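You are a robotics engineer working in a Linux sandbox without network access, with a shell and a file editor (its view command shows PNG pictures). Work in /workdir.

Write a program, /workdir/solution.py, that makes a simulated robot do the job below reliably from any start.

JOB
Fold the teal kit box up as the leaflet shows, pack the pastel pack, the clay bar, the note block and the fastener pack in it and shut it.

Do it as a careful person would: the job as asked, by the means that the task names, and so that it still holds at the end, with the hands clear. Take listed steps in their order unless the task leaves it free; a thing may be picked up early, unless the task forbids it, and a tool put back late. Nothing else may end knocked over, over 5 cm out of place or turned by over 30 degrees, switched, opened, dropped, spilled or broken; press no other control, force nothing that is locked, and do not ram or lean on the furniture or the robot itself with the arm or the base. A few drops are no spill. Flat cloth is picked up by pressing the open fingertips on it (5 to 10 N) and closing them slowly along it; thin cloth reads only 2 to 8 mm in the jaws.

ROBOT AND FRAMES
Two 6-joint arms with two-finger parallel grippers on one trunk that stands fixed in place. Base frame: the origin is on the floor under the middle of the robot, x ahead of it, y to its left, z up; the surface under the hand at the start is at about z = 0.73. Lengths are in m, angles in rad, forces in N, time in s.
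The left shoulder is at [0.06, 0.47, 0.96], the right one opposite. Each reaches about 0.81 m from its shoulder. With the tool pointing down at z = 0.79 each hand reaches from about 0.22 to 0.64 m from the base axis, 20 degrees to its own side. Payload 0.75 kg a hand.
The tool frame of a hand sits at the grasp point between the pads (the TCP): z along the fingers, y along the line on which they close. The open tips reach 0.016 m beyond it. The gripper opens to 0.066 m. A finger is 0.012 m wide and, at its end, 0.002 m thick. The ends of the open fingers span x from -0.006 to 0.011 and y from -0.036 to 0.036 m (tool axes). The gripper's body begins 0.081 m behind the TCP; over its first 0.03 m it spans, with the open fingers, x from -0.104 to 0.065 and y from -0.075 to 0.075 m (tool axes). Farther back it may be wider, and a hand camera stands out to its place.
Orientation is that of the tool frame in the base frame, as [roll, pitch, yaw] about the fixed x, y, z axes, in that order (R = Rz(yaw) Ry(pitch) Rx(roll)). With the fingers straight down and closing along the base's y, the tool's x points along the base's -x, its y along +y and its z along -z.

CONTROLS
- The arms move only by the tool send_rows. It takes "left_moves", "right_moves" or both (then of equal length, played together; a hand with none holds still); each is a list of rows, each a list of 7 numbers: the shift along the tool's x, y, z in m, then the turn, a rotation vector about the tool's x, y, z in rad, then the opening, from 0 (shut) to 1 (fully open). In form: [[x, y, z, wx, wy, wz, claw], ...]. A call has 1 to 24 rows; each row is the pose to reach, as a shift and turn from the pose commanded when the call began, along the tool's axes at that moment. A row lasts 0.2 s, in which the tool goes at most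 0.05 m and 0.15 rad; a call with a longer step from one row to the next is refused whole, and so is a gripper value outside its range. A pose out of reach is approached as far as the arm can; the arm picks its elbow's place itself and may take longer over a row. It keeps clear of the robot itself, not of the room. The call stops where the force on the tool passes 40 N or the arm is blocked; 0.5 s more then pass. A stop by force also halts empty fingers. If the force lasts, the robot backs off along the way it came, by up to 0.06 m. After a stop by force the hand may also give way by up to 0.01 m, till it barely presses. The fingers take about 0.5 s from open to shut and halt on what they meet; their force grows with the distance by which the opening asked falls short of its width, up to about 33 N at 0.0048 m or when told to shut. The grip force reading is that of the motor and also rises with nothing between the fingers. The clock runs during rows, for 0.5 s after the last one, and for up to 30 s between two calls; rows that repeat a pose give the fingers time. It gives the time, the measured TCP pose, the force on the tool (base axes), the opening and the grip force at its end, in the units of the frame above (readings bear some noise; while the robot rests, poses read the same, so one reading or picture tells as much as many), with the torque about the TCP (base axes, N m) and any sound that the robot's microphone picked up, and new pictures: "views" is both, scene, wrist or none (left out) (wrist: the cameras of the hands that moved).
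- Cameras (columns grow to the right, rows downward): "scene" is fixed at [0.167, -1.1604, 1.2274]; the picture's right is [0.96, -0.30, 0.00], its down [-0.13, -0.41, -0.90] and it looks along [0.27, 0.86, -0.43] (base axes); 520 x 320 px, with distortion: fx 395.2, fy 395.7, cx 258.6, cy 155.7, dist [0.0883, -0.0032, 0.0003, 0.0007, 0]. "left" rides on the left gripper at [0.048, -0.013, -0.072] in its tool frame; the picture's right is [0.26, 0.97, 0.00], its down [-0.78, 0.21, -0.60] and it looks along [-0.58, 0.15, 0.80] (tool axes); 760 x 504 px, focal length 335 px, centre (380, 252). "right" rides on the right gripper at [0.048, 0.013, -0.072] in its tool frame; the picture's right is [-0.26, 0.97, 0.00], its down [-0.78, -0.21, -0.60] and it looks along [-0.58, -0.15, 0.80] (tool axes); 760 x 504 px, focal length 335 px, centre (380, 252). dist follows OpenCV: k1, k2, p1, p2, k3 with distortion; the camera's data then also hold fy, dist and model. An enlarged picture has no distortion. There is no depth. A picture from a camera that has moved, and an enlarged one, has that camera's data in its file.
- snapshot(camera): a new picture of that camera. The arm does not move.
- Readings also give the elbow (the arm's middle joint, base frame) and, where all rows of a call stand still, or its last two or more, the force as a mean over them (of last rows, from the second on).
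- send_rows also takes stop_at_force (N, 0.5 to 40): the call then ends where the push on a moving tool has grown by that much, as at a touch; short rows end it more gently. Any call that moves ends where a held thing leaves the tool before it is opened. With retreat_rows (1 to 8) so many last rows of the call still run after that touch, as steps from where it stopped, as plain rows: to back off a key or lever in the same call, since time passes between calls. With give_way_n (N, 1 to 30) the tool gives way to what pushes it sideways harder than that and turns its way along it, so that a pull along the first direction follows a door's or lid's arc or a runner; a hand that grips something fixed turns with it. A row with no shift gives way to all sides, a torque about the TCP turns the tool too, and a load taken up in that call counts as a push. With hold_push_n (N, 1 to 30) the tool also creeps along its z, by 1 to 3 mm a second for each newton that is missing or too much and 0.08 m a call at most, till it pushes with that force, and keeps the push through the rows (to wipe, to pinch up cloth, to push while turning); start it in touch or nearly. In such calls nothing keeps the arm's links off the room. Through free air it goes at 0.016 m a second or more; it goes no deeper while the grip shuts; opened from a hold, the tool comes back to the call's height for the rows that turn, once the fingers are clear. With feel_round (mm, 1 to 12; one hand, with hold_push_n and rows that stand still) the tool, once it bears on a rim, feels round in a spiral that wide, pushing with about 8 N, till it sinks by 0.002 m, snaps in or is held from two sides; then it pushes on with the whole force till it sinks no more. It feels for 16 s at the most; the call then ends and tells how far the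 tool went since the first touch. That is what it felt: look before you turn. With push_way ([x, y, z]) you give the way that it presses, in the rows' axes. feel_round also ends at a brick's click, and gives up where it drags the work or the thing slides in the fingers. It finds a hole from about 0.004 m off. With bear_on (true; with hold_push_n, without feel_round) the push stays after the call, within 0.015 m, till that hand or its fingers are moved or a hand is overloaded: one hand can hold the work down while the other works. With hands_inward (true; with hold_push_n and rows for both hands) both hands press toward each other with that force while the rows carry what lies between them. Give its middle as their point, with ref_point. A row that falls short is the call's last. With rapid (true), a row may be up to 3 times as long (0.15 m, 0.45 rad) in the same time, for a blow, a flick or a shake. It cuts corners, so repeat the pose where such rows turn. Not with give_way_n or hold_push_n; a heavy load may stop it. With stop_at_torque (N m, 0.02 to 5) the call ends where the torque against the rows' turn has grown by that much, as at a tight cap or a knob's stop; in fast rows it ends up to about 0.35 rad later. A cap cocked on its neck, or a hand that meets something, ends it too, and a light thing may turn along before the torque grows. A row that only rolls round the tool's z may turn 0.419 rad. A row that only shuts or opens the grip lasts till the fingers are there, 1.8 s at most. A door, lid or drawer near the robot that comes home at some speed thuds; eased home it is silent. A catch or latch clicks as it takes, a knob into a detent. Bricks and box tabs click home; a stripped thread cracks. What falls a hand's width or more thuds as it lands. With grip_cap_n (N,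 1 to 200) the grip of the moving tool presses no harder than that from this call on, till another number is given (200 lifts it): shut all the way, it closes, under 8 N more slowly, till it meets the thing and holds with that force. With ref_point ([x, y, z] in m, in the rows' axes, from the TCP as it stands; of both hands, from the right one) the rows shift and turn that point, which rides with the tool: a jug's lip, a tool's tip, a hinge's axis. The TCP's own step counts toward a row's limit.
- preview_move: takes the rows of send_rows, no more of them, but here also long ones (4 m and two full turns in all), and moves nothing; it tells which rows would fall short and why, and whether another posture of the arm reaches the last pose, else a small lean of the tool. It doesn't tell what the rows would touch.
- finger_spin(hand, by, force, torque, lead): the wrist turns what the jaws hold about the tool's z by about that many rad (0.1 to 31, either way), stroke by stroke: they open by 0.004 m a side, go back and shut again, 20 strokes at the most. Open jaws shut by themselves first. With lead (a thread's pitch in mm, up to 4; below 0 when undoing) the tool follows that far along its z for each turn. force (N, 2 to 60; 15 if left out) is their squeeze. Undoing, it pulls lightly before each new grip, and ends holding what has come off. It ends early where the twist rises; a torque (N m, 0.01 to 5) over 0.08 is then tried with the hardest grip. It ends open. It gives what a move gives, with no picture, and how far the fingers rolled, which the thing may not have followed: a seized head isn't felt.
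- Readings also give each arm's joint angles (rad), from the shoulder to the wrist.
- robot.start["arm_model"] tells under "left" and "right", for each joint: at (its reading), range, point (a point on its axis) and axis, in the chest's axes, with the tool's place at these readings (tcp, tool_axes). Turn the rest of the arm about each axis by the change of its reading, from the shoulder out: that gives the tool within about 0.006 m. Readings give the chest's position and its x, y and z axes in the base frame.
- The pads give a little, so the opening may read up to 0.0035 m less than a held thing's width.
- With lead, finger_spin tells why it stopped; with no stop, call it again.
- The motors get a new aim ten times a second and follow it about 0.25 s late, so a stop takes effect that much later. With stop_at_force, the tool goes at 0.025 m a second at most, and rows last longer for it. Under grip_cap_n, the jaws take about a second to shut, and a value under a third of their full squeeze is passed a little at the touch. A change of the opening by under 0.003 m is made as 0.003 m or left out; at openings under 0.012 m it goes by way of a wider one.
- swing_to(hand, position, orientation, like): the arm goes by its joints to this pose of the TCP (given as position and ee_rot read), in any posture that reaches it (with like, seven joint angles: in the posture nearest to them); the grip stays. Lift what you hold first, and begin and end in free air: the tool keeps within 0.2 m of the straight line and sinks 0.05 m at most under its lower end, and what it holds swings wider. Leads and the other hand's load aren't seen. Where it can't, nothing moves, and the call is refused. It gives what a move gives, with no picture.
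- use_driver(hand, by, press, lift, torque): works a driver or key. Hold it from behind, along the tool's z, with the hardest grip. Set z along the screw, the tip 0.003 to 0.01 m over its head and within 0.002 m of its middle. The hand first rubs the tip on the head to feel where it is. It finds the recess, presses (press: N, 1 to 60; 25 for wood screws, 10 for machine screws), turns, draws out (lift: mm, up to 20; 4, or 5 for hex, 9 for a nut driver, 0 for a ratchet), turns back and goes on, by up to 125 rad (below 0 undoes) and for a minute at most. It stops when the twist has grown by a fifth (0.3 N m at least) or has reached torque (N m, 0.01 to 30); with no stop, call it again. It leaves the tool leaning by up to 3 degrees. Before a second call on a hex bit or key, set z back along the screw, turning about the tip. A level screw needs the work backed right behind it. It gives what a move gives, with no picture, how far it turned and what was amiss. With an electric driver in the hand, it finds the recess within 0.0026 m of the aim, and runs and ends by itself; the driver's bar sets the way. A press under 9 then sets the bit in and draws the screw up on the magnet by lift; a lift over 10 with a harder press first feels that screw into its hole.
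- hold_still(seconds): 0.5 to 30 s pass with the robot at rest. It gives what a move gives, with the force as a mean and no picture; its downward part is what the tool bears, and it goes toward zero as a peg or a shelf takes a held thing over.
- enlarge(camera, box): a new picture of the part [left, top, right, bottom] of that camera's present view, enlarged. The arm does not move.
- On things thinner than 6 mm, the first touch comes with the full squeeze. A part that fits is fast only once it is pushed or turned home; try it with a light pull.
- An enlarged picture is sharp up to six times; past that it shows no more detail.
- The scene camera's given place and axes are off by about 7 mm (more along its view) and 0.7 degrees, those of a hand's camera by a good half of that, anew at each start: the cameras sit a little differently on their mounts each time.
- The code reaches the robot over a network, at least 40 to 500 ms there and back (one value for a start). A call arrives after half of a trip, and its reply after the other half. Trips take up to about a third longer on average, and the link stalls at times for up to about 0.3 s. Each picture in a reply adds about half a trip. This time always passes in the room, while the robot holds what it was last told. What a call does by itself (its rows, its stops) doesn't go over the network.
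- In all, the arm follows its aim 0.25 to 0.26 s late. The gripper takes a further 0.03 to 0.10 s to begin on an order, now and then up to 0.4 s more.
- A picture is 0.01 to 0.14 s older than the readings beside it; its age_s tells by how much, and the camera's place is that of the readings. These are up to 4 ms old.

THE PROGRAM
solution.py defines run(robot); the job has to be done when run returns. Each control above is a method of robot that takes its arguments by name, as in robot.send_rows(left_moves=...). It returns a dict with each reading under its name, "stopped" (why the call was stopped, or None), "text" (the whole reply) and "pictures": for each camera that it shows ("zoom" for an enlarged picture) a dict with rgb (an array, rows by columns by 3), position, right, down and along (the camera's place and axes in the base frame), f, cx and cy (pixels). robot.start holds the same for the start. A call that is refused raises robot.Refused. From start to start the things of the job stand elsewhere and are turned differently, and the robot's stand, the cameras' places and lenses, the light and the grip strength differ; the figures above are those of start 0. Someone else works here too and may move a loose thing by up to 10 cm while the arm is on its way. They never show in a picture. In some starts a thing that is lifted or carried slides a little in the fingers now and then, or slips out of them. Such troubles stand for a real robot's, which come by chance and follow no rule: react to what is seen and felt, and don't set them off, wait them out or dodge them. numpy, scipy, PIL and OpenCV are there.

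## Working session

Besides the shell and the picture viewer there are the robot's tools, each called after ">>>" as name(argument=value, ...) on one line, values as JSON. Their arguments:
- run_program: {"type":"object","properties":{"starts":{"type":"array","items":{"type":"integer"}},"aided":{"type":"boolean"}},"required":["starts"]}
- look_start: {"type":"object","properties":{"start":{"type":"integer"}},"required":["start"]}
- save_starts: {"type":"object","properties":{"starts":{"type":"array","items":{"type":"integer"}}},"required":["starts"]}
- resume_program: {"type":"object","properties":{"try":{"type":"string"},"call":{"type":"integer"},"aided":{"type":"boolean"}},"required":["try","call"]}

Start 0 reads:
clock: 0.0
left_position: [0.3362, 0.1088, 1.02]
left_ee_rot: [3.124, -0.012, 3.136]
left_ft_force: [0.7, -0.8, -0.7]
left_ft_torque: [-0.02, -0.02, -0.01]
left_gripper_width: 0.066
left_gripper_force: 0.0
left_joint angles: [0.918, 0.351, 0.0, 1.225, 0.0, 1.588, 0.913]
left_elbow: [0.1571, 0.3441, 1.221]
right_position: [0.3716, -0.19, 1.0286]
right_ee_rot: [-3.129, -0.014, -3.135]
right_ft_force: [0.9, -0.1, -0.5]
right_ft_torque: [-0.06, 0.0, -0.02]
right_gripper_width: 0.066
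right_gripper_force: 0.0
right_joint angles: [0.731, 0.218, 0.0, 1.393, 0.002, 1.55, 0.724]
right_elbow: [0.1511, -0.388, 1.24]
chest position: [-0.0, 0.0001, 0.96]
chest axes: [[1.0, 0.0, 0.0], [0.0, 1.0, 0.0], [0.0, 0.0, 1.0]]
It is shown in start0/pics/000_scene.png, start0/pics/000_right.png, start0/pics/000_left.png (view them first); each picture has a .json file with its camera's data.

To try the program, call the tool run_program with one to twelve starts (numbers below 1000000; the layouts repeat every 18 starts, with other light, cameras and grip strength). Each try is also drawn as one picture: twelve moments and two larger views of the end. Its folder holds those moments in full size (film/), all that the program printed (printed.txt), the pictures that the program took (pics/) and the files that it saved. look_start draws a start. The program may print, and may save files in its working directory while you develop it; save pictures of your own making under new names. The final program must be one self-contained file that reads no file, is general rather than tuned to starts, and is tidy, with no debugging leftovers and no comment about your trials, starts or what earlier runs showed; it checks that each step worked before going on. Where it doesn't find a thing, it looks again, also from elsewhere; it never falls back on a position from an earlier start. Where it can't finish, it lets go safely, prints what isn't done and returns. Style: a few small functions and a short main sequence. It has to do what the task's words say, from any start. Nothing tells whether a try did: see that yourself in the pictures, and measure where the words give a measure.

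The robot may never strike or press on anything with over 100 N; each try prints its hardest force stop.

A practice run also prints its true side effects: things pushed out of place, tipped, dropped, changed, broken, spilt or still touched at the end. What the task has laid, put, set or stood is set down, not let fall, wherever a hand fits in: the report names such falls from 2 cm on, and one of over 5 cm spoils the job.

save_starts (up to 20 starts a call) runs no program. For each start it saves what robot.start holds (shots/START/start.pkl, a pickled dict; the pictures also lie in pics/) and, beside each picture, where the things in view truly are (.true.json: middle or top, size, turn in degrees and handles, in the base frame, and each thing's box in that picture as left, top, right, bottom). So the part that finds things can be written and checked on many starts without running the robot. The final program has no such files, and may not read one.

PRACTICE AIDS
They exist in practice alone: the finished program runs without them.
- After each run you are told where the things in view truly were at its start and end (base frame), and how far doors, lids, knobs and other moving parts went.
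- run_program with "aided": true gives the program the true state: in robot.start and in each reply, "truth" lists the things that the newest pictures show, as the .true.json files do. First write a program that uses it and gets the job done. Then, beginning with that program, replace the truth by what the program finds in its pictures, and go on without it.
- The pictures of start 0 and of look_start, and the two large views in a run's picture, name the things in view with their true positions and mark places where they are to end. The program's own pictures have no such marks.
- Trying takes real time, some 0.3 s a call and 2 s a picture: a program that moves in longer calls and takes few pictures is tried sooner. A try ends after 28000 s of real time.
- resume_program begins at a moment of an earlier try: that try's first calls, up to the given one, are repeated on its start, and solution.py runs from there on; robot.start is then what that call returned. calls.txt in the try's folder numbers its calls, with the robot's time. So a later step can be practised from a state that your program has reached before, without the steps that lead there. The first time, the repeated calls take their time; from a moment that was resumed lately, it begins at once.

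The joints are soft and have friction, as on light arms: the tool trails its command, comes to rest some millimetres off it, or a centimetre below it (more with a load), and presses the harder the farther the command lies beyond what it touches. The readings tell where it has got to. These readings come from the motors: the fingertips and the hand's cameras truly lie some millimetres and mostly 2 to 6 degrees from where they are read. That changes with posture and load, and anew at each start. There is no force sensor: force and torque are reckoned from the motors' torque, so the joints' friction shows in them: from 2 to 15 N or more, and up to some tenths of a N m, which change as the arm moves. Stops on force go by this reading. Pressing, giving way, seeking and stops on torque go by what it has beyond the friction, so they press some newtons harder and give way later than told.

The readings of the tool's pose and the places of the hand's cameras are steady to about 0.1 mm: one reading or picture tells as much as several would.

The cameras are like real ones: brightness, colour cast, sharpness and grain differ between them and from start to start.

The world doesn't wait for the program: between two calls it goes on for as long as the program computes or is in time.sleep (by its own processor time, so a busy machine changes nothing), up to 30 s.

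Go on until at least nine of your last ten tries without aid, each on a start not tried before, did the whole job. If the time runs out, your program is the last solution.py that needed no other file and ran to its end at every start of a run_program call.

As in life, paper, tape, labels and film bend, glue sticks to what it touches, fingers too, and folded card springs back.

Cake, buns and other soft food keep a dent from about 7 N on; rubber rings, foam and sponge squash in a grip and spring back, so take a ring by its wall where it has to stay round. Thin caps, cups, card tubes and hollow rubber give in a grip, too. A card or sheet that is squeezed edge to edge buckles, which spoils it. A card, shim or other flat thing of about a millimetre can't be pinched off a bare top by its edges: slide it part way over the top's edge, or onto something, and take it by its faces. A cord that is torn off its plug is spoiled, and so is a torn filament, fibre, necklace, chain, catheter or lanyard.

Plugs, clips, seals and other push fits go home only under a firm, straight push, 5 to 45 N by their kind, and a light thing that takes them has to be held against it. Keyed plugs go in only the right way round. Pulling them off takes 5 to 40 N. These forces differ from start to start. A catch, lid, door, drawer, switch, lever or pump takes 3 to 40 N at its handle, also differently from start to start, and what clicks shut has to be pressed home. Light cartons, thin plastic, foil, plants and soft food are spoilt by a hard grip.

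```bash
cd /workdir; ls -laR . | head -50; cat start0/pics/*.json; python3 -c "import sys; print(sys.version)"; nproc; free -g
```

```text
.:
total 16
drwxr-xr-x  4 agent agent 4096 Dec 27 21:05 .
drwxr-xr-x 22 root  root  4096 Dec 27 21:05 ..
drwxr-xr-x  2 agent agent 4096 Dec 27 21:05 pics
drwxr-xr-x  3 agent agent 4096 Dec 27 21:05 start0

./pics:
total 8
drwxr-xr-x 2 agent agent 4096 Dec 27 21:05 .
drwxr-xr-x 4 agent agent 4096 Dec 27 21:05 ..

./start0:
total 12
drwxr-xr-x 3 agent agent 4096 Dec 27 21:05 .
drwxr-xr-x 4 agent agent 4096 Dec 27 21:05 ..
drwxr-xr-x 2 agent agent 4096 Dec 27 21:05 pics

./start0/pics:
total 1280
drwxr-xr-x 2 agent agent   4096 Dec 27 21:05 .
drwxr-xr-x 3 agent agent   4096 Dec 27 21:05 ..
-rw-r--r-- 1 agent agent    197 Jan  1  1970 000_left.json
-rw-r--r-- 1 agent agent 562352 Jan  1  1970 000_left.png
-rw-r--r-- 1 agent agent    200 Jan  1  1970 000_right.json
-rw-r--r-- 1 agent agent 439441 Jan  1  1970 000_right.png
-rw-r--r-- 1 agent agent    276 Jan  1  1970 000_scene.json
-rw-r--r-- 1 agent agent 279906 Jan  1  1970 000_scene.png
{"position": [0.2886, 0.0947, 1.0927], "right": [-0.2502, 0.968, 0.0207], "down": [0.7847, 0.1903, 0.5901], "along": [0.5672, 0.1639, -0.8071], "f": 335.3, "cx": 380.0, "cy": 252.0, "age_s": 0.039}{"position": [0.3249, -0.1766, 1.1018], "right": [0.2505, 0.968, -0.0151], "down": [0.7851, -0.1939, 0.5881], "along": [0.5664, -0.1592, -0.8086], "f": 335.3, "cx": 380.0, "cy": 252.0, "age_s": 0.042}{"position": [0.167, -1.1604, 1.2274], "right": [0.9553, -0.2955, 0.0], "down": [-0.1272, -0.4111, -0.9027], "along": [0.2668, 0.8624, -0.4303], "f": 395.2, "cx": 258.6, "cy": 155.7, "fy": 395.7, "dist": [0.0883, -0.0032, 0.0003, 0.0007, 0], "model": "radial", "age_s": 0.077}3.13.15 (main, Aug  5 2026, 12:25:43) [GCC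 15.3.0]
2
               total        used        free      shared  buff/cache   available
Mem:               3           0           3           0           0           3
Swap:              0           0           0
```

View /workdir/start0/pics/000_scene.png

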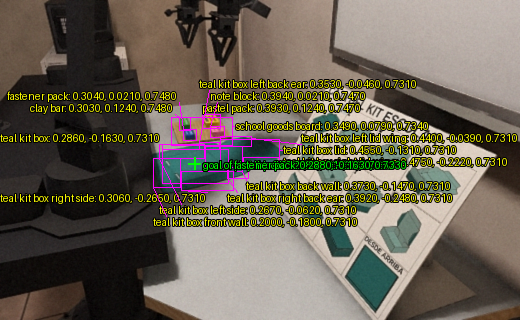

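View /workdir/start0/pics/000_right.png

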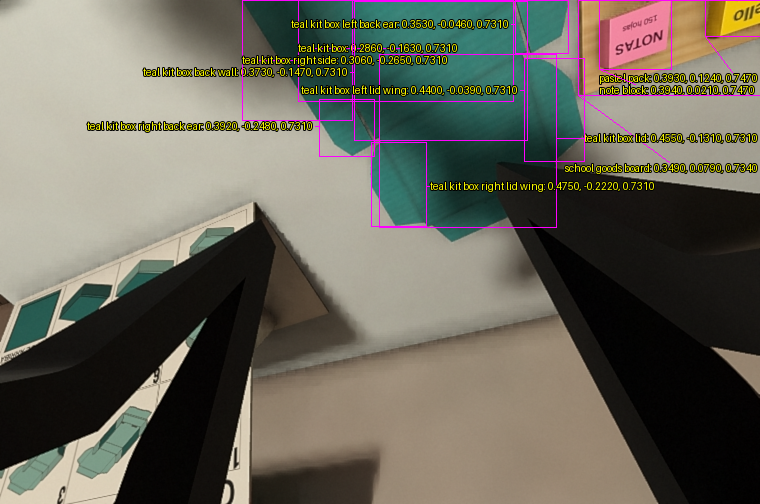

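View /workdir/start0/pics/000_left.png

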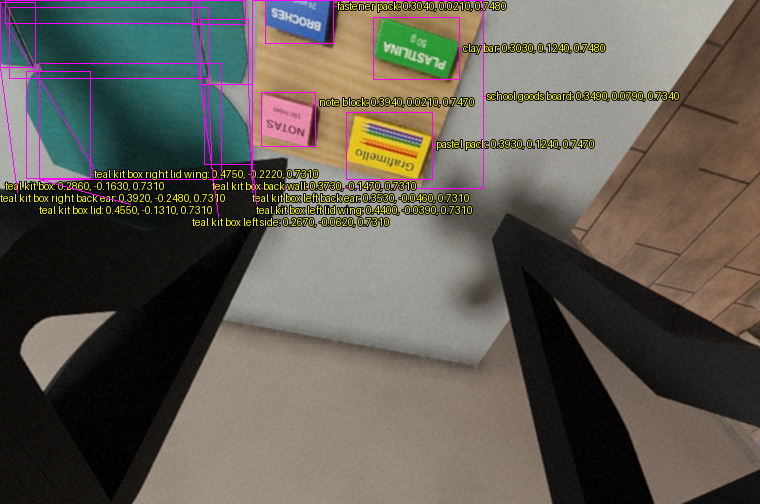

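>>> save_starts(starts=[0,1,2,3,4,5,6,7,8,9,10,11,12,13,14,15,16,17])

```text
shots/0: start.pkl, pics/000_scene.true.json, pics/000_right.true.json, pics/000_left.true.json
shots/1: start.pkl, pics/000_scene.true.json, pics/000_right.true.json, pics/000_left.true.json
shots/2: start.pkl, pics/000_scene.true.json, pics/000_right.true.json, pics/000_left.true.json
shots/3: start.pkl, pics/000_scene.true.json, pics/000_right.true.json, pics/000_left.true.json
shots/4: start.pkl, pics/000_scene.true.json, pics/000_right.true.json, pics/000_left.true.json
shots/5: start.pkl, pics/000_scene.true.json, pics/000_right.true.json, pics/000_left.true.json
shots/6: start.pkl, pics/000_scene.true.json, pics/000_right.true.json, pics/000_left.true.json
shots/7: start.pkl, pics/000_scene.true.json, pics/000_right.true.json, pics/000_left.true.json
shots/8: start.pkl, pics/000_scene.true.json, pics/000_right.true.json, pics/000_left.true.json
shots/9: start.pkl, pics/000_scene.true.json, pics/000_right.true.json, pics/000_left.true.json
shots/10: start.pkl, pics/000_scene.true.json, pics/000_right.true.json, pics/000_left.true.json
shots/11: start.pkl, pics/000_scene.true.json, pics/000_right.true.json, pics/000_left.true.json
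shots/12: start.pkl, pics/000_scene.true.json, pics/000_right.true.json, pics/000_left.true.json
shots/13: start.pkl, pics/000_scene.true.json, pics/000_right.true.json, pics/000_left.true.json
shots/14: start.pkl, pics/000_scene.true.json, pics/000_right.true.json, pics/000_left.true.json
shots/15: start.pkl, pics/000_scene.true.json, pics/000_right.true.json, pics/000_left.true.json
shots/16: start.pkl, pics/000_scene.true.json, pics/000_right.true.json, pics/000_left.true.json
shots/17: start.pkl, pics/000_scene.true.json, pics/000_right.true.json, pics/000_left.true.json
```

```bash
cd /workdir; ls -R shots/0; cat shots/0/pics/000_scene.true.json; echo; python3 -c "
import pickle
d=pickle.load(open('shots/0/start.pkl','rb'))
for k,v in d.items():
    if k=='pictures':
        for c,p in v.items(): print(c,{a:(b if a!='rgb' else b.shape) for a,b in p.items()})
    else: print(k,':',v)
"
```

```text
shots/0:
pics
start.pkl

shots/0/pics:
000_left.json
000_left.png
000_left.true.json
000_right.json
000_right.png
000_right.true.json
000_scene.json
000_scene.png
000_scene.true.json
{"time_s": 0.0, "things": [{"name": "teal kit box", "centre": [0.286, -0.163, 0.731], "size": [0.163, 0.133, 0.003], "yaw": -79.0, "tilt": 0, "foot_top_z": [0.73, 0.733], "box": [162, 149, 228, 183]}, {"name": "pastel pack", "centre": [0.393, 0.124, 0.747], "size": [0.078, 0.046, 0.017], "yaw": -90.0, "tilt": 0, "foot_top_z": [0.739, 0.756], "box": [202, 114, 220, 128]}, {"name": "teal kit box inside", "top": [0.288, -0.163, 0.733], "size": [0.136, 0.096], "yaw": -79.0}, {"name": "clay bar", "centre": [0.303, 0.124, 0.748], "size": [0.07, 0.03, 0.018], "yaw": -90.0, "tilt": 0, "foot_top_z": [0.739, 0.757], "box": [179, 117, 190, 130]}, {"name": "note block", "centre": [0.394, 0.021, 0.747], "size":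 [0.046, 0.038, 0.017], "yaw": -90.0, "tilt": 0, "foot_top_z": [0.739, 0.756], "box": [210, 126, 224, 137]}, {"name": "fastener pack", "centre": [0.304, 0.021, 0.748], "size": [0.05, 0.032, 0.018], "yaw": -90.0, "tilt": 0, "foot_top_z": [0.739, 0.757], "box": [183, 129, 196, 140]}, {"name": "school goods board", "centre": [0.349, 0.079, 0.734], "size": [0.19, 0.17, 0.009], "yaw": -90.0, "tilt": 0, "foot_top_z": [0.73, 0.739], "box": [171, 117, 232, 145]}, {"name": "teal kit box back wall", "centre": [0.373, -0.147, 0.731], "moves": "turns", "axis": [0.19, -0.98, 0.0], "pivot": [0.352, -0.151, 0.731], "now": -0.0, "shut_open": [90.0, 0.0], "box": [205, 146, 242, 171]}, {"name": "teal kit box right back ear", "centre": [0.392, -0.248, 0.731], "handles": [[0.409, -0.24, 0.731]], "moves": "turns", "axis": [0.19, -0.98, 0.0], "pivot": [0.368, -0.253, 0.731], "now": 0.0, "shut_open": [90.0, 0.0], "box": [227, 167, 248, 178]}, {"name": "teal kit box right side", "centre": [0.306, -0.265, 0.731], "moves": "turns", "axis": [-0.98, -0.19, 0.0], "pivot": [0.302, -0.243, 0.731], "now": 0.0, "shut_open": [90.0, 0.0], "box": [181, 171, 233, 190]}, {"name": "teal kit box lid", "centre": [0.455, -0.131, 0.731], "moves": "turns", "axis": [0.19, -0.98, 0.0], "pivot": [0.394, -0.143, 0.731], "now": -0.0, "shut_open": [90.0, 0.0], "box": [220, 139, 279, 167]}, {"name": "teal kit box right lid wing", "centre": [0.475, -0.222, 0.731], "handles": [[0.486, -0.231, 0.731]], "moves": "turns", "axis": [-0.98, -0.19, 0.0], "pivot": [0.469, -0.207, 0.731], "now": 0.0, "shut_open": [90.0, 0.0], "box": [243, 157, 279, 169]}, {"name": "teal kit box left back ear", "centre": [0.353, -0.046, 0.731], "handles": [[0.372, -0.051, 0.731]], "moves": "turns", "axis": [0.19, -0.98, 0.0], "pivot": [0.329, -0.049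, 0.731], "now": 0.0, "shut_open": [90.0, 0.0], "box": [199, 142, 219, 149]}, {"name": "teal kit box left lid wing", "centre": [0.44, -0.039, 0.731], "handles": [[0.447, -0.026, 0.731]], "moves": "turns", "axis": [0.98, 0.19, 0.0], "pivot": [0.44, -0.055, 0.731], "now": 0.0, "shut_open": [90.0, 0.0], "box": [220, 136, 251, 146]}, {"name": "teal kit box left side", "centre": [0.267, -0.062, 0.731], "moves": "turns", "axis": [0.98, 0.19, 0.0], "pivot": [0.271, -0.083, 0.731], "now": 0.0, "shut_open": [90.0, 0.0], "box": [159, 144, 204, 158]}, {"name": "teal kit box front wall", "centre": [0.2, -0.18, 0.731], "moves": "turns", "axis": [-0.19, 0.98, 0.0], "pivot": [0.221, -0.176, 0.731], "now": -0.0, "shut_open": [90.0, 0.0], "box": [153, 158, 180, 187]}]}
stopped : None
text : clock: 0.0
left_position: [0.3362, 0.1088, 1.02]
left_ee_rot: [3.124, -0.012, 3.136]
left_ft_force: [0.7, -0.8, -0.7]
left_ft_torque: [-0.02, -0.02, -0.01]
left_gripper_width: 0.066
left_gripper_force: 0.0
left_joint angles: [0.918, 0.351, 0.0, 1.225, 0.0, 1.588, 0.913]
left_elbow: [0.1571, 0.3441, 1.221]
right_position: [0.3716, -0.19, 1.0286]
right_ee_rot: [-3.129, -0.014, -3.135]
right_ft_force: [0.9, -0.1, -0.5]
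right_ft_torque: [-0.06, 0.0, -0.02]
right_gripper_width: 0.066
right_gripper_force: 0.0
right_joint angles: [0.731, 0.218, 0.0, 1.393, 0.002, 1.55, 0.724]
right_elbow: [0.1511, -0.388, 1.24]
chest position: [-0.0, 0.0001, 0.96]
chest axes: [[1.0, 0.0, 0.0], [0.0, 1.0, 0.0], [0.0, 0.0, 1.0]]
clock : 0.0
left_position : [0.3362, 0.1088, 1.02]
left_ee_rot : [3.124, -0.012, 3.136]
left_ft_force : [0.7, -0.8, -0.7]
left_ft_torque : [-0.02, -0.02, -0.01]
left_gripper_width : 0.066
left_gripper_force : 0.0
left_joint angles : [0.918, 0.351, 0.0, 1.225, 0.0, 1.588, 0.913]
left_elbow : [0.1571, 0.3441, 1.221]
right_position : [0.3716, -0.19, 1.0286]
right_ee_rot : [-3.129, -0.014, -3.135]
right_ft_force : [0.9, -0.1, -0.5]
right_ft_torque : [-0.06, 0.0, -0.02]
right_gripper_width : 0.066
right_gripper_force : 0.0
right_joint angles : [0.731, 0.218, 0.0, 1.393, 0.002, 1.55, 0.724]
right_elbow : [0.1511, -0.388, 1.24]
chest position : [-0.0, 0.0001, 0.96]
chest axes : [[1.0, 0.0, 0.0], [0.0, 1.0, 0.0], [0.0, 0.0, 1.0]]
scene {'position': array([ 0.167 , -1.1604,  1.2274]), 'right': array([ 0.9553, -0.2955,  0.    ]), 'down': array([-0.1272, -0.4111, -0.9027]), 'along': array([ 0.2668,  0.8624, -0.4303]), 'f': 395.2, 'cx': 258.6, 'cy': 155.7, 'fy': 395.7, 'dist': array([ 0.0883, -0.0032,  0.0003,  0.0007,  0.    ]), 'model': 'radial', 'age_s': 0.077, 'rgb': (320, 520, 3)}
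right {'position': array([ 0.3249, -0.1766,  1.1018]), 'right': array([ 0.2505,  0.968 , -0.0151]), 'down': array([ 0.7851, -0.1939,  0.5881]), 'along': array([ 0.5664, -0.1592, -0.8086]), 'f': 335.3, 'cx': 380.0, 'cy': 252.0, 'age_s': 0.042, 'rgb': (504, 760, 3)}
left {'position': array([0.2886, 0.0947, 1.0927]), 'right': array([-0.2502,  0.968 ,  0.0207]), 'down': array([0.7847, 0.1903, 0.5901]), 'along': array([ 0.5672,  0.1639, -0.8071]), 'f': 335.3, 'cx': 380.0, 'cy': 252.0, 'age_s': 0.039, 'rgb': (504, 760, 3)}
arm_model : {'left': {'at': [0.91804, 0.35099, 0.00017, 1.22487, -0.00035, 1.5886, 0.91246], 'range': [[-3.05433, 3.05433], [-1.81514, 1.22173], [0.0, 0.0], [0.03491, 3.10669], [-3.05433, 3.05433], [-1.8326, 2.19911], [-3.05433, 3.05433]], 'point': [[0.06, 0.47, -0.048], [0.06, 0.47, 0.0], [0.06, 0.47, 0.0], [0.1566, 0.3436, 0.2612], [0.2781, 0.1848, 0.2602], [0.3388, 0.1053, 0.2597], [0.3374, 0.1072, 0.155]], 'axis': [[0.0, 0.0, -1.0], [0.7944, 0.6074, 0.0], [0.0, 0.0, 0.0], [0.7944, 0.6074, 0.0], [-0.6073, 0.7944, 0.005], [0.7944, 0.6074, 0.0004], [0.0135, -0.0184, 0.9997]], 'slides': [False, False, False, False, False, False, False], 'tcp': [0.3362, 0.109, 0.06], 'tool_axes': [[-0.9999, 0.0047, 0.0128], [0.0049, 0.9998, 0.0183], [-0.0127, 0.0184, -0.9998]]}, 'right': {'at': [0.73147, 0.21764, 0.0, 1.39225, 0.00087, 1.55038, 0.72431], 'range': [[-3.05433, 3.05433], [-1.81514, 1.22173], [0.0, 0.0], [0.03491, 3.10669], [-3.05433, 3.05433], [-1.8326, 2.19911], [-3.05433, 3.05433]], 'point': [[0.06, -0.47, -0.0481], [0.06, -0.47, 0.0], [0.06, -0.47, 0.0], [0.1515, -0.3879, 0.2801], [0.3002, -0.2544, 0.2723], [0.3746, -0.1877, 0.2684], [0.3731, -0.1889, 0.1636]], 'axis': [[0.0, 0.0, 1.0], [-0.6679, 0.7442, 0.0], [0.0, 0.0, 0.0], [-0.6679, 0.7442, 0.0], [0.7437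, 0.6674, -0.0391], [-0.6679, 0.7443, 0.0009], [-0.0145, -0.0118, -0.9998]], 'slides': [False, False, False, False, False, False, False], 'tcp': [0.3717, -0.19, 0.0686], 'tool_axes': [[-0.9999, -0.0063, 0.0138], [-0.0064, 0.9999, -0.0117], [-0.0137, -0.0118, -0.9998]]}}
```

```bash
cd /workdir; python3 -c "
import json
for s in range(18):
    t={x['name']:x for x in json.load(open(f'shots/{s}/pics/000_scene.true.json'))['things']}
    print(s)
    for n in ['teal kit box','teal kit box inside','school goods board','pastel pack','clay bar','note block','fastener pack']:
        x=t.get(n)
        if x: print('   ',n,x.get('centre',x.get('top')),x['size'],x['yaw'])
    import pickle
    d=pickle.load(open(f'shots/{s}/start.pkl','rb'))
    print('    ',d['left_position'],d['right_position'],d['chest position'],d['pictures']['scene']['position'], [n for n in t if not n.startswith('teal') and n not in ['school goods board','pastel pack','clay bar','note block','fastener pack']])
"
python3 -c "
from PIL import Image
W=Image.new('RGB',(520*3,320*6))
for s in range(18):
    W.paste(Image.open(f'/workdir/shots/{s}/pics/000_scene.png'),((s%3)*520,(s//3)*320))
W.save('/workdir/m.png')
"
```

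```text
0
    teal kit box [0.286, -0.163, 0.731] [0.163, 0.133, 0.003] -79.0
    teal kit box inside [0.288, -0.163, 0.733] [0.136, 0.096] -79.0
    school goods board [0.349, 0.079, 0.734] [0.19, 0.17, 0.009] -90.0
    pastel pack [0.393, 0.124, 0.747] [0.078, 0.046, 0.017] -90.0
    clay bar [0.303, 0.124, 0.748] [0.07, 0.03, 0.018] -90.0
    note block [0.394, 0.021, 0.747] [0.046, 0.038, 0.017] -90.0
    fastener pack [0.304, 0.021, 0.748] [0.05, 0.032, 0.018] -90.0
     [0.3362, 0.1088, 1.02] [0.3716, -0.19, 1.0286] [-0.0, 0.0001, 0.96] [ 0.167  -1.1604  1.2274] []
1
    teal kit box [0.364, -0.257, 0.731] [0.163, 0.133, 0.003] -78.0
    teal kit box inside [0.366, -0.256, 0.733] [0.136, 0.096] -78.0
    school goods board [0.387, 0.046, 0.734] [0.19, 0.17, 0.009] -85.0
    pastel pack [0.427, 0.095, 0.747] [0.078, 0.046, 0.017] -85.0
    clay bar [0.338, 0.087, 0.748] [0.07, 0.03, 0.018] -85.0
    note block [0.437, -0.007, 0.747] [0.046, 0.038, 0.017] -85.0
    fastener pack [0.347, -0.016, 0.748] [0.05, 0.032, 0.018] -85.0
     [0.3473, 0.0591, 0.9976] [0.4237, -0.363, 1.0254] [-0.0001, 0.0, 0.9599] [-0.0309 -0.9733  1.4601] []
2
    teal kit box [0.412, -0.139, 0.731] [0.163, 0.133, 0.003] -105.0
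    teal kit box inside [0.414, -0.139, 0.733] [0.136, 0.096] -105.0
    school goods board [0.423, 0.138, 0.734] [0.19, 0.17, 0.009] -97.0
    pastel pack [0.473, 0.178, 0.747] [0.078, 0.046, 0.017] -97.0
    clay bar [0.384, 0.188, 0.748] [0.07, 0.03, 0.018] -97.0
    note block [0.461, 0.075, 0.747] [0.046, 0.038, 0.017] -97.0
    fastener pack [0.371, 0.086, 0.748] [0.05, 0.032, 0.018] -97.0
     [0.386, 0.1575, 0.9566] [0.3317, -0.1207, 0.982] [-0.0002, -0.0, 0.9601] [-0.1496  0.2862  1.4505] []
3
    teal kit box [0.324, -0.123, 0.731] [0.163, 0.133, 0.003] -85.0
    teal kit box inside [0.326, -0.123, 0.733] [0.136, 0.096] -85.0
    school goods board [0.344, 0.152, 0.734] [0.19, 0.17, 0.009] -97.0
    pastel pack [0.394, 0.191, 0.747] [0.078, 0.046, 0.017] -97.0
    clay bar [0.305, 0.203, 0.748] [0.07, 0.03, 0.018] -97.0
    note block [0.381, 0.089, 0.747] [0.046, 0.038, 0.017] -97.0
    fastener pack [0.292, 0.101, 0.748] [0.05, 0.032, 0.018] -97.0
     [0.3782, 0.177, 0.969] [0.3345, -0.111, 1.0299] [-0.0001, -0.0002, 0.9601] [-0.0927  0.483   1.4518] []
4
    teal kit box [0.377, -0.14, 0.731] [0.163, 0.133, 0.003] -104.0
    teal kit box inside [0.378, -0.141, 0.733] [0.136, 0.096] -104.0
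    school goods board [0.425, 0.142, 0.734] [0.19, 0.17, 0.009] -80.0
    pastel pack [0.462, 0.193, 0.747] [0.078, 0.046, 0.017] -80.0
    clay bar [0.373, 0.178, 0.748] [0.07, 0.03, 0.018] -80.0
    note block [0.479, 0.092, 0.747] [0.046, 0.038, 0.017] -80.0
    fastener pack [0.39, 0.077, 0.748] [0.05, 0.032, 0.018] -80.0
     [0.4786, 0.3175, 0.9625] [0.3447, -0.0725, 0.9801] [0.0001, 0.0001, 0.9599] [-0.0539  0.5411  1.9155] []
5
    teal kit box [0.37, -0.206, 0.731] [0.163, 0.133, 0.003] -65.0
    teal kit box inside [0.372, -0.205, 0.733] [0.136, 0.096] -65.0
    pastel pack [0.467, 0.152, 0.747] [0.078, 0.046, 0.017] -90.0
    clay bar [0.377, 0.152, 0.748] [0.07, 0.03, 0.018] -90.0
    note block [0.468, 0.049, 0.747] [0.046, 0.038, 0.017] -90.0
    fastener pack [0.378, 0.049, 0.748] [0.05, 0.032, 0.018] -90.0
     [0.3304, 0.1248, 1.0499] [0.377, -0.1772, 0.986] [-0.0, 0.0001, 0.96] [-0.0566  0.0693  1.6869] []
6
    teal kit box [0.308, -0.13, 0.731] [0.163, 0.133, 0.003] -83.0
    teal kit box inside [0.309, -0.129, 0.733] [0.136, 0.096] -83.0
    school goods board [0.339, 0.13, 0.734] [0.19, 0.17, 0.009] -95.0
    pastel pack [0.387, 0.17, 0.747] [0.078, 0.046, 0.017] -95.0
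    clay bar [0.298, 0.179, 0.748] [0.07, 0.03, 0.018] -95.0
    note block [0.378, 0.068, 0.747] [0.046, 0.038, 0.017] -95.0
    fastener pack [0.288, 0.076, 0.748] [0.05, 0.032, 0.018] -95.0
     [0.369, 0.1964, 1.0141] [0.4004, -0.1118, 0.9633] [0.0, 0.0, 0.9603] [ 0.0139 -0.3517  1.8016] []
7
    teal kit box [0.335, -0.153, 0.731] [0.163, 0.133, 0.003] -84.0
    teal kit box inside [0.337, -0.152, 0.733] [0.136, 0.096] -84.0
    school goods board [0.384, 0.151, 0.734] [0.19, 0.17, 0.009] -82.0
    pastel pack [0.423, 0.202, 0.747] [0.078, 0.046, 0.017] -82.0
    clay bar [0.333, 0.19, 0.748] [0.07, 0.03, 0.018] -82.0
    note block [0.436, 0.1, 0.747] [0.046, 0.038, 0.017] -82.0
    fastener pack [0.347, 0.088, 0.748] [0.05, 0.032, 0.018] -82.0
     [0.4349, 0.2347, 0.955] [0.2722, -0.097, 1.0638] [-0.0001, 0.0, 0.9599] [ 0.0113 -0.893   1.4543] []
8
    teal kit box [0.321, -0.14, 0.731] [0.163, 0.133, 0.003] -86.0
    teal kit box inside [0.323, -0.14, 0.733] [0.136, 0.096] -86.0
    school goods board [0.381, 0.157, 0.734] [0.19, 0.17, 0.009] -84.0
    pastel pack [0.421, 0.206, 0.747] [0.078, 0.046, 0.017] -84.0
    clay bar [0.332, 0.197, 0.748] [0.07, 0.03, 0.018] -84.0
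    note block [0.432, 0.104, 0.747] [0.046, 0.038, 0.017] -84.0
    fastener pack [0.342, 0.094, 0.748] [0.05, 0.032, 0.018] -84.0
     [0.3783, 0.1761, 0.9648] [0.2797, -0.0701, 1.0474] [-0.0001, -0.0002, 0.9601] [ 0.0682 -0.9034  1.4947] []
9
    teal kit box [0.325, -0.136, 0.731] [0.163, 0.133, 0.003] -95.0
    teal kit box inside [0.327, -0.136, 0.733] [0.136, 0.096] -95.0
    school goods board [0.38, 0.088, 0.734] [0.19, 0.17, 0.009] -98.0
    pastel pack [0.431, 0.127, 0.747] [0.078, 0.046, 0.017] -98.0
    clay bar [0.342, 0.139, 0.748] [0.07, 0.03, 0.018] -98.0
    note block [0.417, 0.025, 0.747] [0.046, 0.038, 0.017] -98.0
    fastener pack [0.328, 0.037, 0.748] [0.05, 0.032, 0.018] -98.0
     [0.3352, 0.1103, 0.9885] [0.3289, -0.1283, 0.9882] [0.0001, 0.0002, 0.96] [-0.5228 -0.642   2.2901] []
10
    teal kit box [0.357, -0.181, 0.731] [0.163, 0.133, 0.003] -70.0
    teal kit box inside [0.359, -0.181, 0.733] [0.136, 0.096] -70.0
    school goods board [0.37, 0.089, 0.734] [0.19, 0.17, 0.009] -94.0
    pastel pack [0.419, 0.13, 0.747] [0.078, 0.046, 0.017] -94.0
    clay bar [0.329, 0.137, 0.748] [0.07, 0.03, 0.018] -94.0
    note block [0.411, 0.028, 0.747] [0.046, 0.038, 0.017] -94.0
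    fastener pack [0.321, 0.034, 0.748] [0.05, 0.032, 0.018] -94.0
     [0.3289, 0.1289, 0.9854] [0.3623, -0.2077, 1.0031] [-0.0001, -0.0001, 0.9599] [-0.116   0.4898  1.2309] []
11
    teal kit box [0.328, -0.143, 0.731] [0.163, 0.133, 0.003] -92.0
    teal kit box inside [0.329, -0.143, 0.733] [0.136, 0.096] -92.0
    pastel pack [0.387, 0.188, 0.747] [0.078, 0.046, 0.017] -91.0
    clay bar [0.297, 0.189, 0.748] [0.07, 0.03, 0.018] -91.0
    note block [0.386, 0.085, 0.747] [0.046, 0.038, 0.017] -91.0
    fastener pack [0.296, 0.086, 0.748] [0.05, 0.032, 0.018] -91.0
     [0.3635, 0.2054, 1.0249] [0.396, -0.1288, 0.9564] [-0.0001, -0.0001, 0.9599] [ 0.0724 -0.9219  1.4638] []
12
    teal kit box [0.322, -0.169, 0.731] [0.163, 0.133, 0.003] -90.0
    teal kit box inside [0.323, -0.169, 0.733] [0.136, 0.096] -90.0
    school goods board [0.39, 0.101, 0.734] [0.19, 0.17, 0.009] -101.0
    pastel pack [0.442, 0.137, 0.747] [0.078, 0.046, 0.017] -101.0
    clay bar [0.354, 0.154, 0.748] [0.07, 0.03, 0.018] -101.0
    note block [0.423, 0.036, 0.747] [0.046, 0.038, 0.017] -101.0
    fastener pack [0.334, 0.053, 0.748] [0.05, 0.032, 0.018] -101.0
     [0.3773, 0.1793, 0.9835] [0.3927, -0.1381, 0.9699] [-0.0, 0.0001, 0.9602] [-0.2782  0.1308  1.4883] []
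13
    teal kit box [0.329, -0.161, 0.731] [0.163, 0.133, 0.003] -94.0
    teal kit box inside [0.331, -0.161, 0.733] [0.136, 0.096] -94.0
    school goods board [0.38, 0.096, 0.734] [0.19, 0.17, 0.009] -94.0
    pastel pack [0.428, 0.137, 0.747] [0.078, 0.046, 0.017] -94.0
    clay bar [0.338, 0.144, 0.748] [0.07, 0.03, 0.018] -94.0
    note block [0.42, 0.035, 0.747] [0.046, 0.038, 0.017] -94.0
    fastener pack [0.331, 0.042, 0.748] [0.05, 0.032, 0.018] -94.0
     [0.3352, 0.1125, 1.0249] [0.3597, -0.2127, 1.0403] [0.0, 0.0001, 0.9599] [ 0.1254 -1.3323  1.566 ] []
14
    teal kit box [0.368, -0.143, 0.731] [0.163, 0.133, 0.003] -101.0
    teal kit box inside [0.369, -0.144, 0.733] [0.136, 0.096] -101.0
    school goods board [0.373, 0.111, 0.734] [0.19, 0.17, 0.009] -93.0
    pastel pack [0.42, 0.154, 0.747] [0.078, 0.046, 0.017] -93.0
    clay bar [0.33, 0.158, 0.748] [0.07, 0.03, 0.018] -93.0
    note block [0.415, 0.051, 0.747] [0.046, 0.038, 0.017] -93.0
    fastener pack [0.325, 0.055, 0.748] [0.05, 0.032, 0.018] -93.0
     [0.3955, 0.2026, 1.0021] [0.335, -0.1098, 0.9933] [0.0002, 0.0001, 0.9602] [ 0.1804 -0.8371  1.5807] []
15
    teal kit box [0.271, -0.201, 0.731] [0.163, 0.133, 0.003] -75.0
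    teal kit box inside [0.273, -0.2, 0.733] [0.136, 0.096] -75.0
    school goods board [0.337, 0.098, 0.734] [0.19, 0.17, 0.009] -91.0
    pastel pack [0.383, 0.142, 0.747] [0.078, 0.046, 0.017] -91.0
    clay bar [0.293, 0.143, 0.748] [0.07, 0.03, 0.018] -91.0
    note block [0.382, 0.039, 0.747] [0.046, 0.038, 0.017] -91.0
    fastener pack [0.292, 0.041, 0.748] [0.05, 0.032, 0.018] -91.0
     [0.3455, 0.0712, 1.0046] [0.3446, -0.235, 1.028] [-0.0, 0.0, 0.96] [-0.1419  0.2479  1.5695] []
16
    teal kit box [0.337, -0.158, 0.731] [0.163, 0.133, 0.003] -87.0
    teal kit box inside [0.338, -0.158, 0.733] [0.136, 0.096] -87.0
    school goods board [0.389, 0.096, 0.734] [0.19, 0.17, 0.009] -88.0
    pastel pack [0.433, 0.143, 0.747] [0.078, 0.046, 0.017] -88.0
    clay bar [0.343, 0.14, 0.748] [0.07, 0.03, 0.018] -88.0
    note block [0.436, 0.04, 0.747] [0.046, 0.038, 0.017] -88.0
    fastener pack [0.347, 0.037, 0.748] [0.05, 0.032, 0.018] -88.0
     [0.3622, 0.2086, 1.0375] [0.3211, -0.1481, 1.0544] [-0.0002, 0.0001, 0.9602] [-0.0047 -0.9016  1.4719] []
17
    teal kit box [0.332, -0.077, 0.731] [0.163, 0.133, 0.003] -102.0
    teal kit box inside [0.334, -0.078, 0.733] [0.136, 0.096] -102.0
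    pastel pack [0.405, 0.179, 0.747] [0.078, 0.046, 0.017] -103.0
    clay bar [0.318, 0.2, 0.748] [0.07, 0.03, 0.018] -103.0
    note block [0.381, 0.079, 0.747] [0.046, 0.038, 0.017] -103.0
    fastener pack [0.294, 0.1, 0.748] [0.05, 0.032, 0.018] -103.0
     [0.4094, 0.2714, 1.0248] [0.343, -0.0796, 1.003] [0.0001, -0.0002, 0.9599] [ 0.1161 -0.897   1.4821] []
```

View /workdir/m.png

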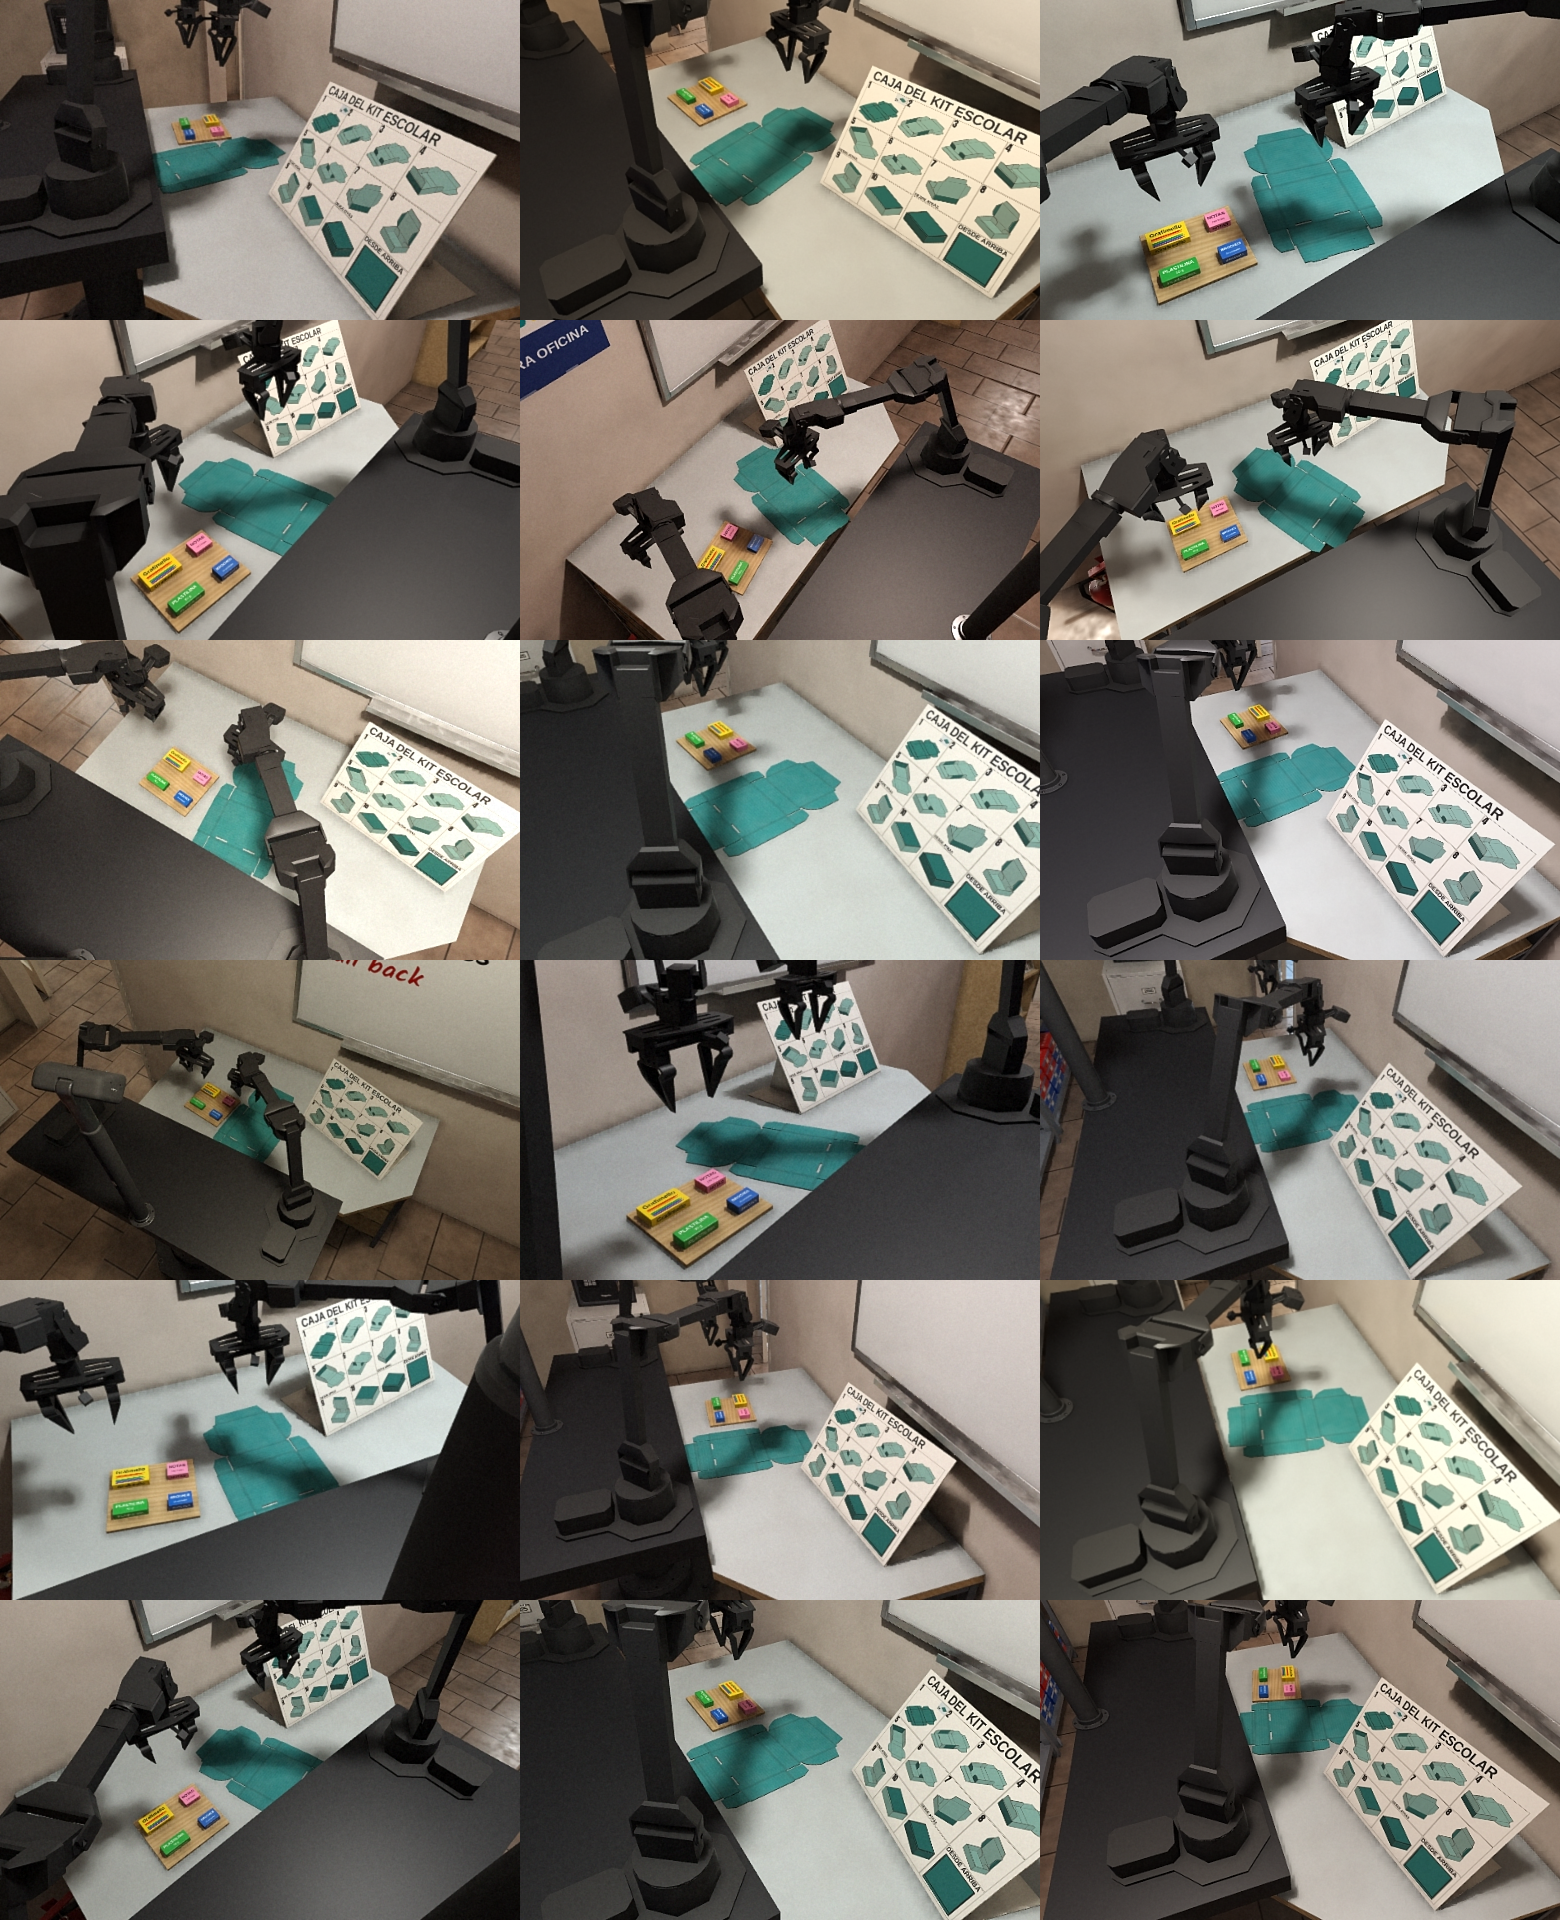

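```bash
cd /workdir; cat > solution.py <<'EOF'
import numpy as np
from PIL import Image
def run(robot):
    print(robot.start.get('truth'))
    for i,b in enumerate([[290,80,520,320],[320,100,410,170],[390,120,480,200],[300,140,390,215],[370,165,470,250],[295,175,390,265],[340,200,450,300],[430,150,520,260]]):
        r=robot.enlarge(camera='scene',box=b)
        print(r['text'])
        print({k:(v if k!='rgb' else v.shape) for k,v in r['pictures']['zoom'].items()})
EOF
```

```text
(no output)
```

>>> run_program(starts=[8], aided=true)

```text
start 8: the program ran to its end; ended at 3 s after 8 calls; force stops 0; side effects: none; picture: runs/002_start8/film.png
truly, at the start (base frame, m): teal kit box middle [0.321, -0.14, 0.731], turned -86.0 degrees; pastel pack middle [0.421, 0.206, 0.747], turned -84.0 degrees; teal kit box inside top [0.323, -0.14, 0.733], turned -86.0 degrees; clay bar middle [0.332, 0.197, 0.748], turned -84.0 degrees; note block middle [0.432, 0.104, 0.747], turned -84.0 degrees; fastener pack middle [0.342, 0.094, 0.748], turned -84.0 degrees; school goods board middle [0.381, 0.157, 0.734], turned -84.0 degrees; teal kit box left back ear middle [0.401, -0.031, 0.731], turned to 0.0 degrees (shut 90.0, open 0.0); teal kit box left side middle [0.313, -0.037, 0.731], turned to 0.0 degrees (shut 90.0, open 0.0); teal kit box left front ear middle [0.223, -0.044, 0.731], turned to -0.0 degrees (shut 90.0, open 0.0); teal kit box front wall middle [0.233, -0.147, 0.731], turned to -0.0 degrees (shut 90.0, open 0.0); teal kit box left lid wing middle [0.488, -0.035, 0.731], turned to 0.0 degrees (shut 90.0, open 0.0); teal kit box wall top middle [0.208, -0.149, 0.731], turned to -0.0 degrees (shut 90.0, open 0.0); teal kit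 box inner wall middle [0.184, -0.15, 0.731], turned to -0.0 degrees (shut 90.0, open 0.0); teal kit box back wall middle [0.409, -0.134, 0.731], turned to -0.0 degrees (shut 90.0, open 0.0); teal kit box right side middle [0.329, -0.243, 0.731], turned to 0.0 degrees (shut 90.0, open 0.0)
truly, at the end (base frame, m): teal kit box middle [0.321, -0.14, 0.731], turned -86.0 degrees; pastel pack middle [0.421, 0.206, 0.747], turned -84.0 degrees; teal kit box inside top [0.323, -0.14, 0.733], turned -86.0 degrees; clay bar middle [0.332, 0.197, 0.748], turned -84.0 degrees; note block middle [0.432, 0.104, 0.747], turned -84.0 degrees; fastener pack middle [0.342, 0.094, 0.748], turned -84.0 degrees; school goods board middle [0.381, 0.157, 0.734], turned -84.0 degrees; teal kit box left back ear middle [0.401, -0.031, 0.731], turned to 0.0 degrees (shut 90.0, open 0.0); teal kit box left side middle [0.313, -0.037, 0.731], turned to 0.0 degrees (shut 90.0, open 0.0); teal kit box left front ear middle [0.223, -0.044, 0.731], turned to -0.0 degrees (shut 90.0, open 0.0); teal kit box front wall middle [0.233, -0.147, 0.731], turned to -0.0 degrees (shut 90.0, open 0.0); teal kit box left lid wing middle [0.488, -0.035, 0.731], turned to 0.0 degrees (shut 90.0, open 0.0); teal kit box wall top middle [0.208, -0.149, 0.731], turned to -0.0 degrees (shut 90.0, open 0.0); teal kit box inner wall middle [0.184, -0.15, 0.731], turned to -0.0 degrees (shut 90.0, open 0.0); teal kit box back wall middle [0.409, -0.134, 0.731], turned to -0.0 degrees (shut 90.0, open 0.0); teal kit box right side middle [0.329, -0.243, 0.731], turned to 0.0 degrees (shut 90.0, open 0.0)
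truly, parts that move: teal kit box left back ear turns from 90 (shut) to 0 (open) degrees: 0 at the start, 0 to 0 on the way, 0 at the end; teal kit box left side turns from 90 (shut) to 0 (open) degrees: 0 at the start, 0 to 0 on the way, 0 at the end; teal kit box left front ear turns from 90 (shut) to 0 (open) degrees: -0 at the start, -0 to -0 on the way, -0 at the end; teal kit box front wall turns from 90 (shut) to 0 (open) degrees: -0 at the start, -0 to -0 on the way, -0 at the end; teal kit box left lid wing turns from 90 (shut) to 0 (open) degrees: 0 at the start, 0 to 0 on the way, 0 at the end; teal kit box wall top turns from 90 (shut) to 0 (open) degrees: -0 at the start, -0 to -0 on the way, -0 at the end; teal kit box inner wall turns from 90 (shut) to 0 (open) degrees: -0 at the start, -0 to -0 on the way, -0 at the end; teal kit box back wall turns from 90 (shut) to 0 (open) degrees: -0 at the start, -0 to -0 on the way, -0 at the end
, 0.731], 'now': 0.0, 'shut_open': [90.0, 0.0]}]
1.36 times; it has an f, cx and cy of its own
{'position': array([ 0.0682, -0.9034,  1.4947]), 'right': array([ 0.9068, -0.4216,  0.    ]), 'down': array([-0.3011, -0.6475, -0.7001]), 'along': array([ 0.2952,  0.6348, -0.7141]), 'f': 518.7, 'cx': 163.1, 'cy': 102.0, 'age_s': 0.107, 'rgb': (321, 520, 3)}
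4.61 times; it has an f, cx and cy of its own
{'position': array([ 0.0682, -0.9034,  1.4947]), 'right': array([ 0.9068, -0.4216,  0.    ]), 'down': array([-0.3011, -0.6475, -0.7001]), 'along': array([ 0.2952,  0.6348, -0.7141]), 'f': 1764.5, 'cx': -225.5, 'cy': 255.3, 'age_s': 0.129, 'rgb': (321, 520, 3)}
4.07 times; it has an f, cx and cy of its own
{'position': array([ 0.0682, -0.9034,  1.4947]), 'right': array([ 0.9068, -0.4216,  0.    ]), 'down': array([-0.3011, -0.6475, -0.7001]), 'along': array([ 0.2952,  0.6348, -0.7141]), 'f': 1555.7, 'cx': -441.9, 'cy': 143.2, 'age_s': 0.11, 'rgb': (321, 520, 3)}
4.30 times; it has an f, cx and cy of its own
{'position': array([ 0.0682, -0.9034,  1.4947]), 'right': array([ 0.9068, -0.4216,  0.    ]), 'down': array([-0.3011, -0.6475, -0.7001]), 'along': array([ 0.2952,  0.6348, -0.7141]), 'f': 1643.6, 'cx': -108.0, 'cy': 67.2, 'age_s': 0.109, 'rgb': (321, 520, 3)}
3.82 times; it has an f, cx and cy of its own
{'position': array([ 0.0682, -0.9034,  1.4947]), 'right': array([ 0.9068, -0.4216,  0.    ]), 'down': array([-0.3011, -0.6475, -0.7001]), 'along': array([ 0.2952,  0.6348, -0.7141]), 'f': 1462.4, 'cx': -344.0, 'cy': -34.5, 'age_s': 0.107, 'rgb': (321, 520, 3)}
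3.60 times; it has an f, cx and cy of its own
{'position': array([ 0.0682, -0.9034,  1.4947]), 'right': array([ 0.9068, -0.4216,  0.    ]), 'down': array([-0.3011, -0.6475, -0.7001]), 'along': array([ 0.2952,  0.6348, -0.7141]), 'f': 1377.2, 'cx': -39.2, 'cy': -68.8, 'age_s': 0.119, 'rgb': (321, 520, 3)}
3.26 times; it has an f, cx and cy of its own
{'position': array([ 0.0682, -0.9034,  1.4947]), 'right': array([ 0.9068, -0.4216,  0.    ]), 'down': array([-0.3011, -0.6475, -0.7001]), 'along': array([ 0.2952,  0.6348, -0.7141]), 'f': 1245.6, 'cx': -175.2, 'cy': -140.8, 'age_s': 0.111, 'rgb': (321, 520, 3)}
2.99 times; it has an f, cx and cy of its own
{'position': array([ 0.0682, -0.9034,  1.4947]), 'right': array([ 0.9068, -0.4216,  0.    ]), 'down': array([-0.3011, -0.6475, -0.7001]), 'along': array([ 0.2952,  0.6348, -0.7141]), 'f': 1143.8, 'cx': -266.8, 'cy': 16.7, 'age_s': 0.109, 'rgb': (321, 520, 3)}
```

```bash
cd /workdir; ls -R runs/002_start8; cat runs/002_start8/calls.txt; python3 -c "
from PIL import Image
import glob
fs=sorted(glob.glob('/workdir/runs/002_start8/pics/*zoom*.png'))
W=Image.new('RGB',(520*3,321*3))
for s,f in enumerate(fs):
    W.paste(Image.open(f),((s%3)*520,(s//3)*321))
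W.save('/workdir/m.png')
"
```

```text
runs/002_start8:
calls.txt
film
film.png
pics
printed.txt
solution.py

runs/002_start8/film:
00_0s.png
01_0s.png
02_0s.png
03_0s.png
04_0s.png
05_0s.png
06_3s.png
07_3s.png
08_3s.png
09_3s.png
10_3s.png
11_3s.png

runs/002_start8/pics:
000_left.json
000_left.png
000_right.json
000_right.png
000_scene.json
000_scene.png
001_zoom.json
001_zoom.png
002_zoom.json
002_zoom.png
003_zoom.json
003_zoom.png
004_zoom.json
004_zoom.png
005_zoom.json
005_zoom.png
006_zoom.json
006_zoom.png
007_zoom.json
007_zoom.png
008_zoom.json
008_zoom.png
1 0.2 s enlarge
2 0.6 s enlarge
3 1.0 s enlarge
4 1.4 s enlarge
5 1.8 s enlarge
6 2.2 s enlarge
7 2.5 s enlarge
8 3.0 s enlarge
```

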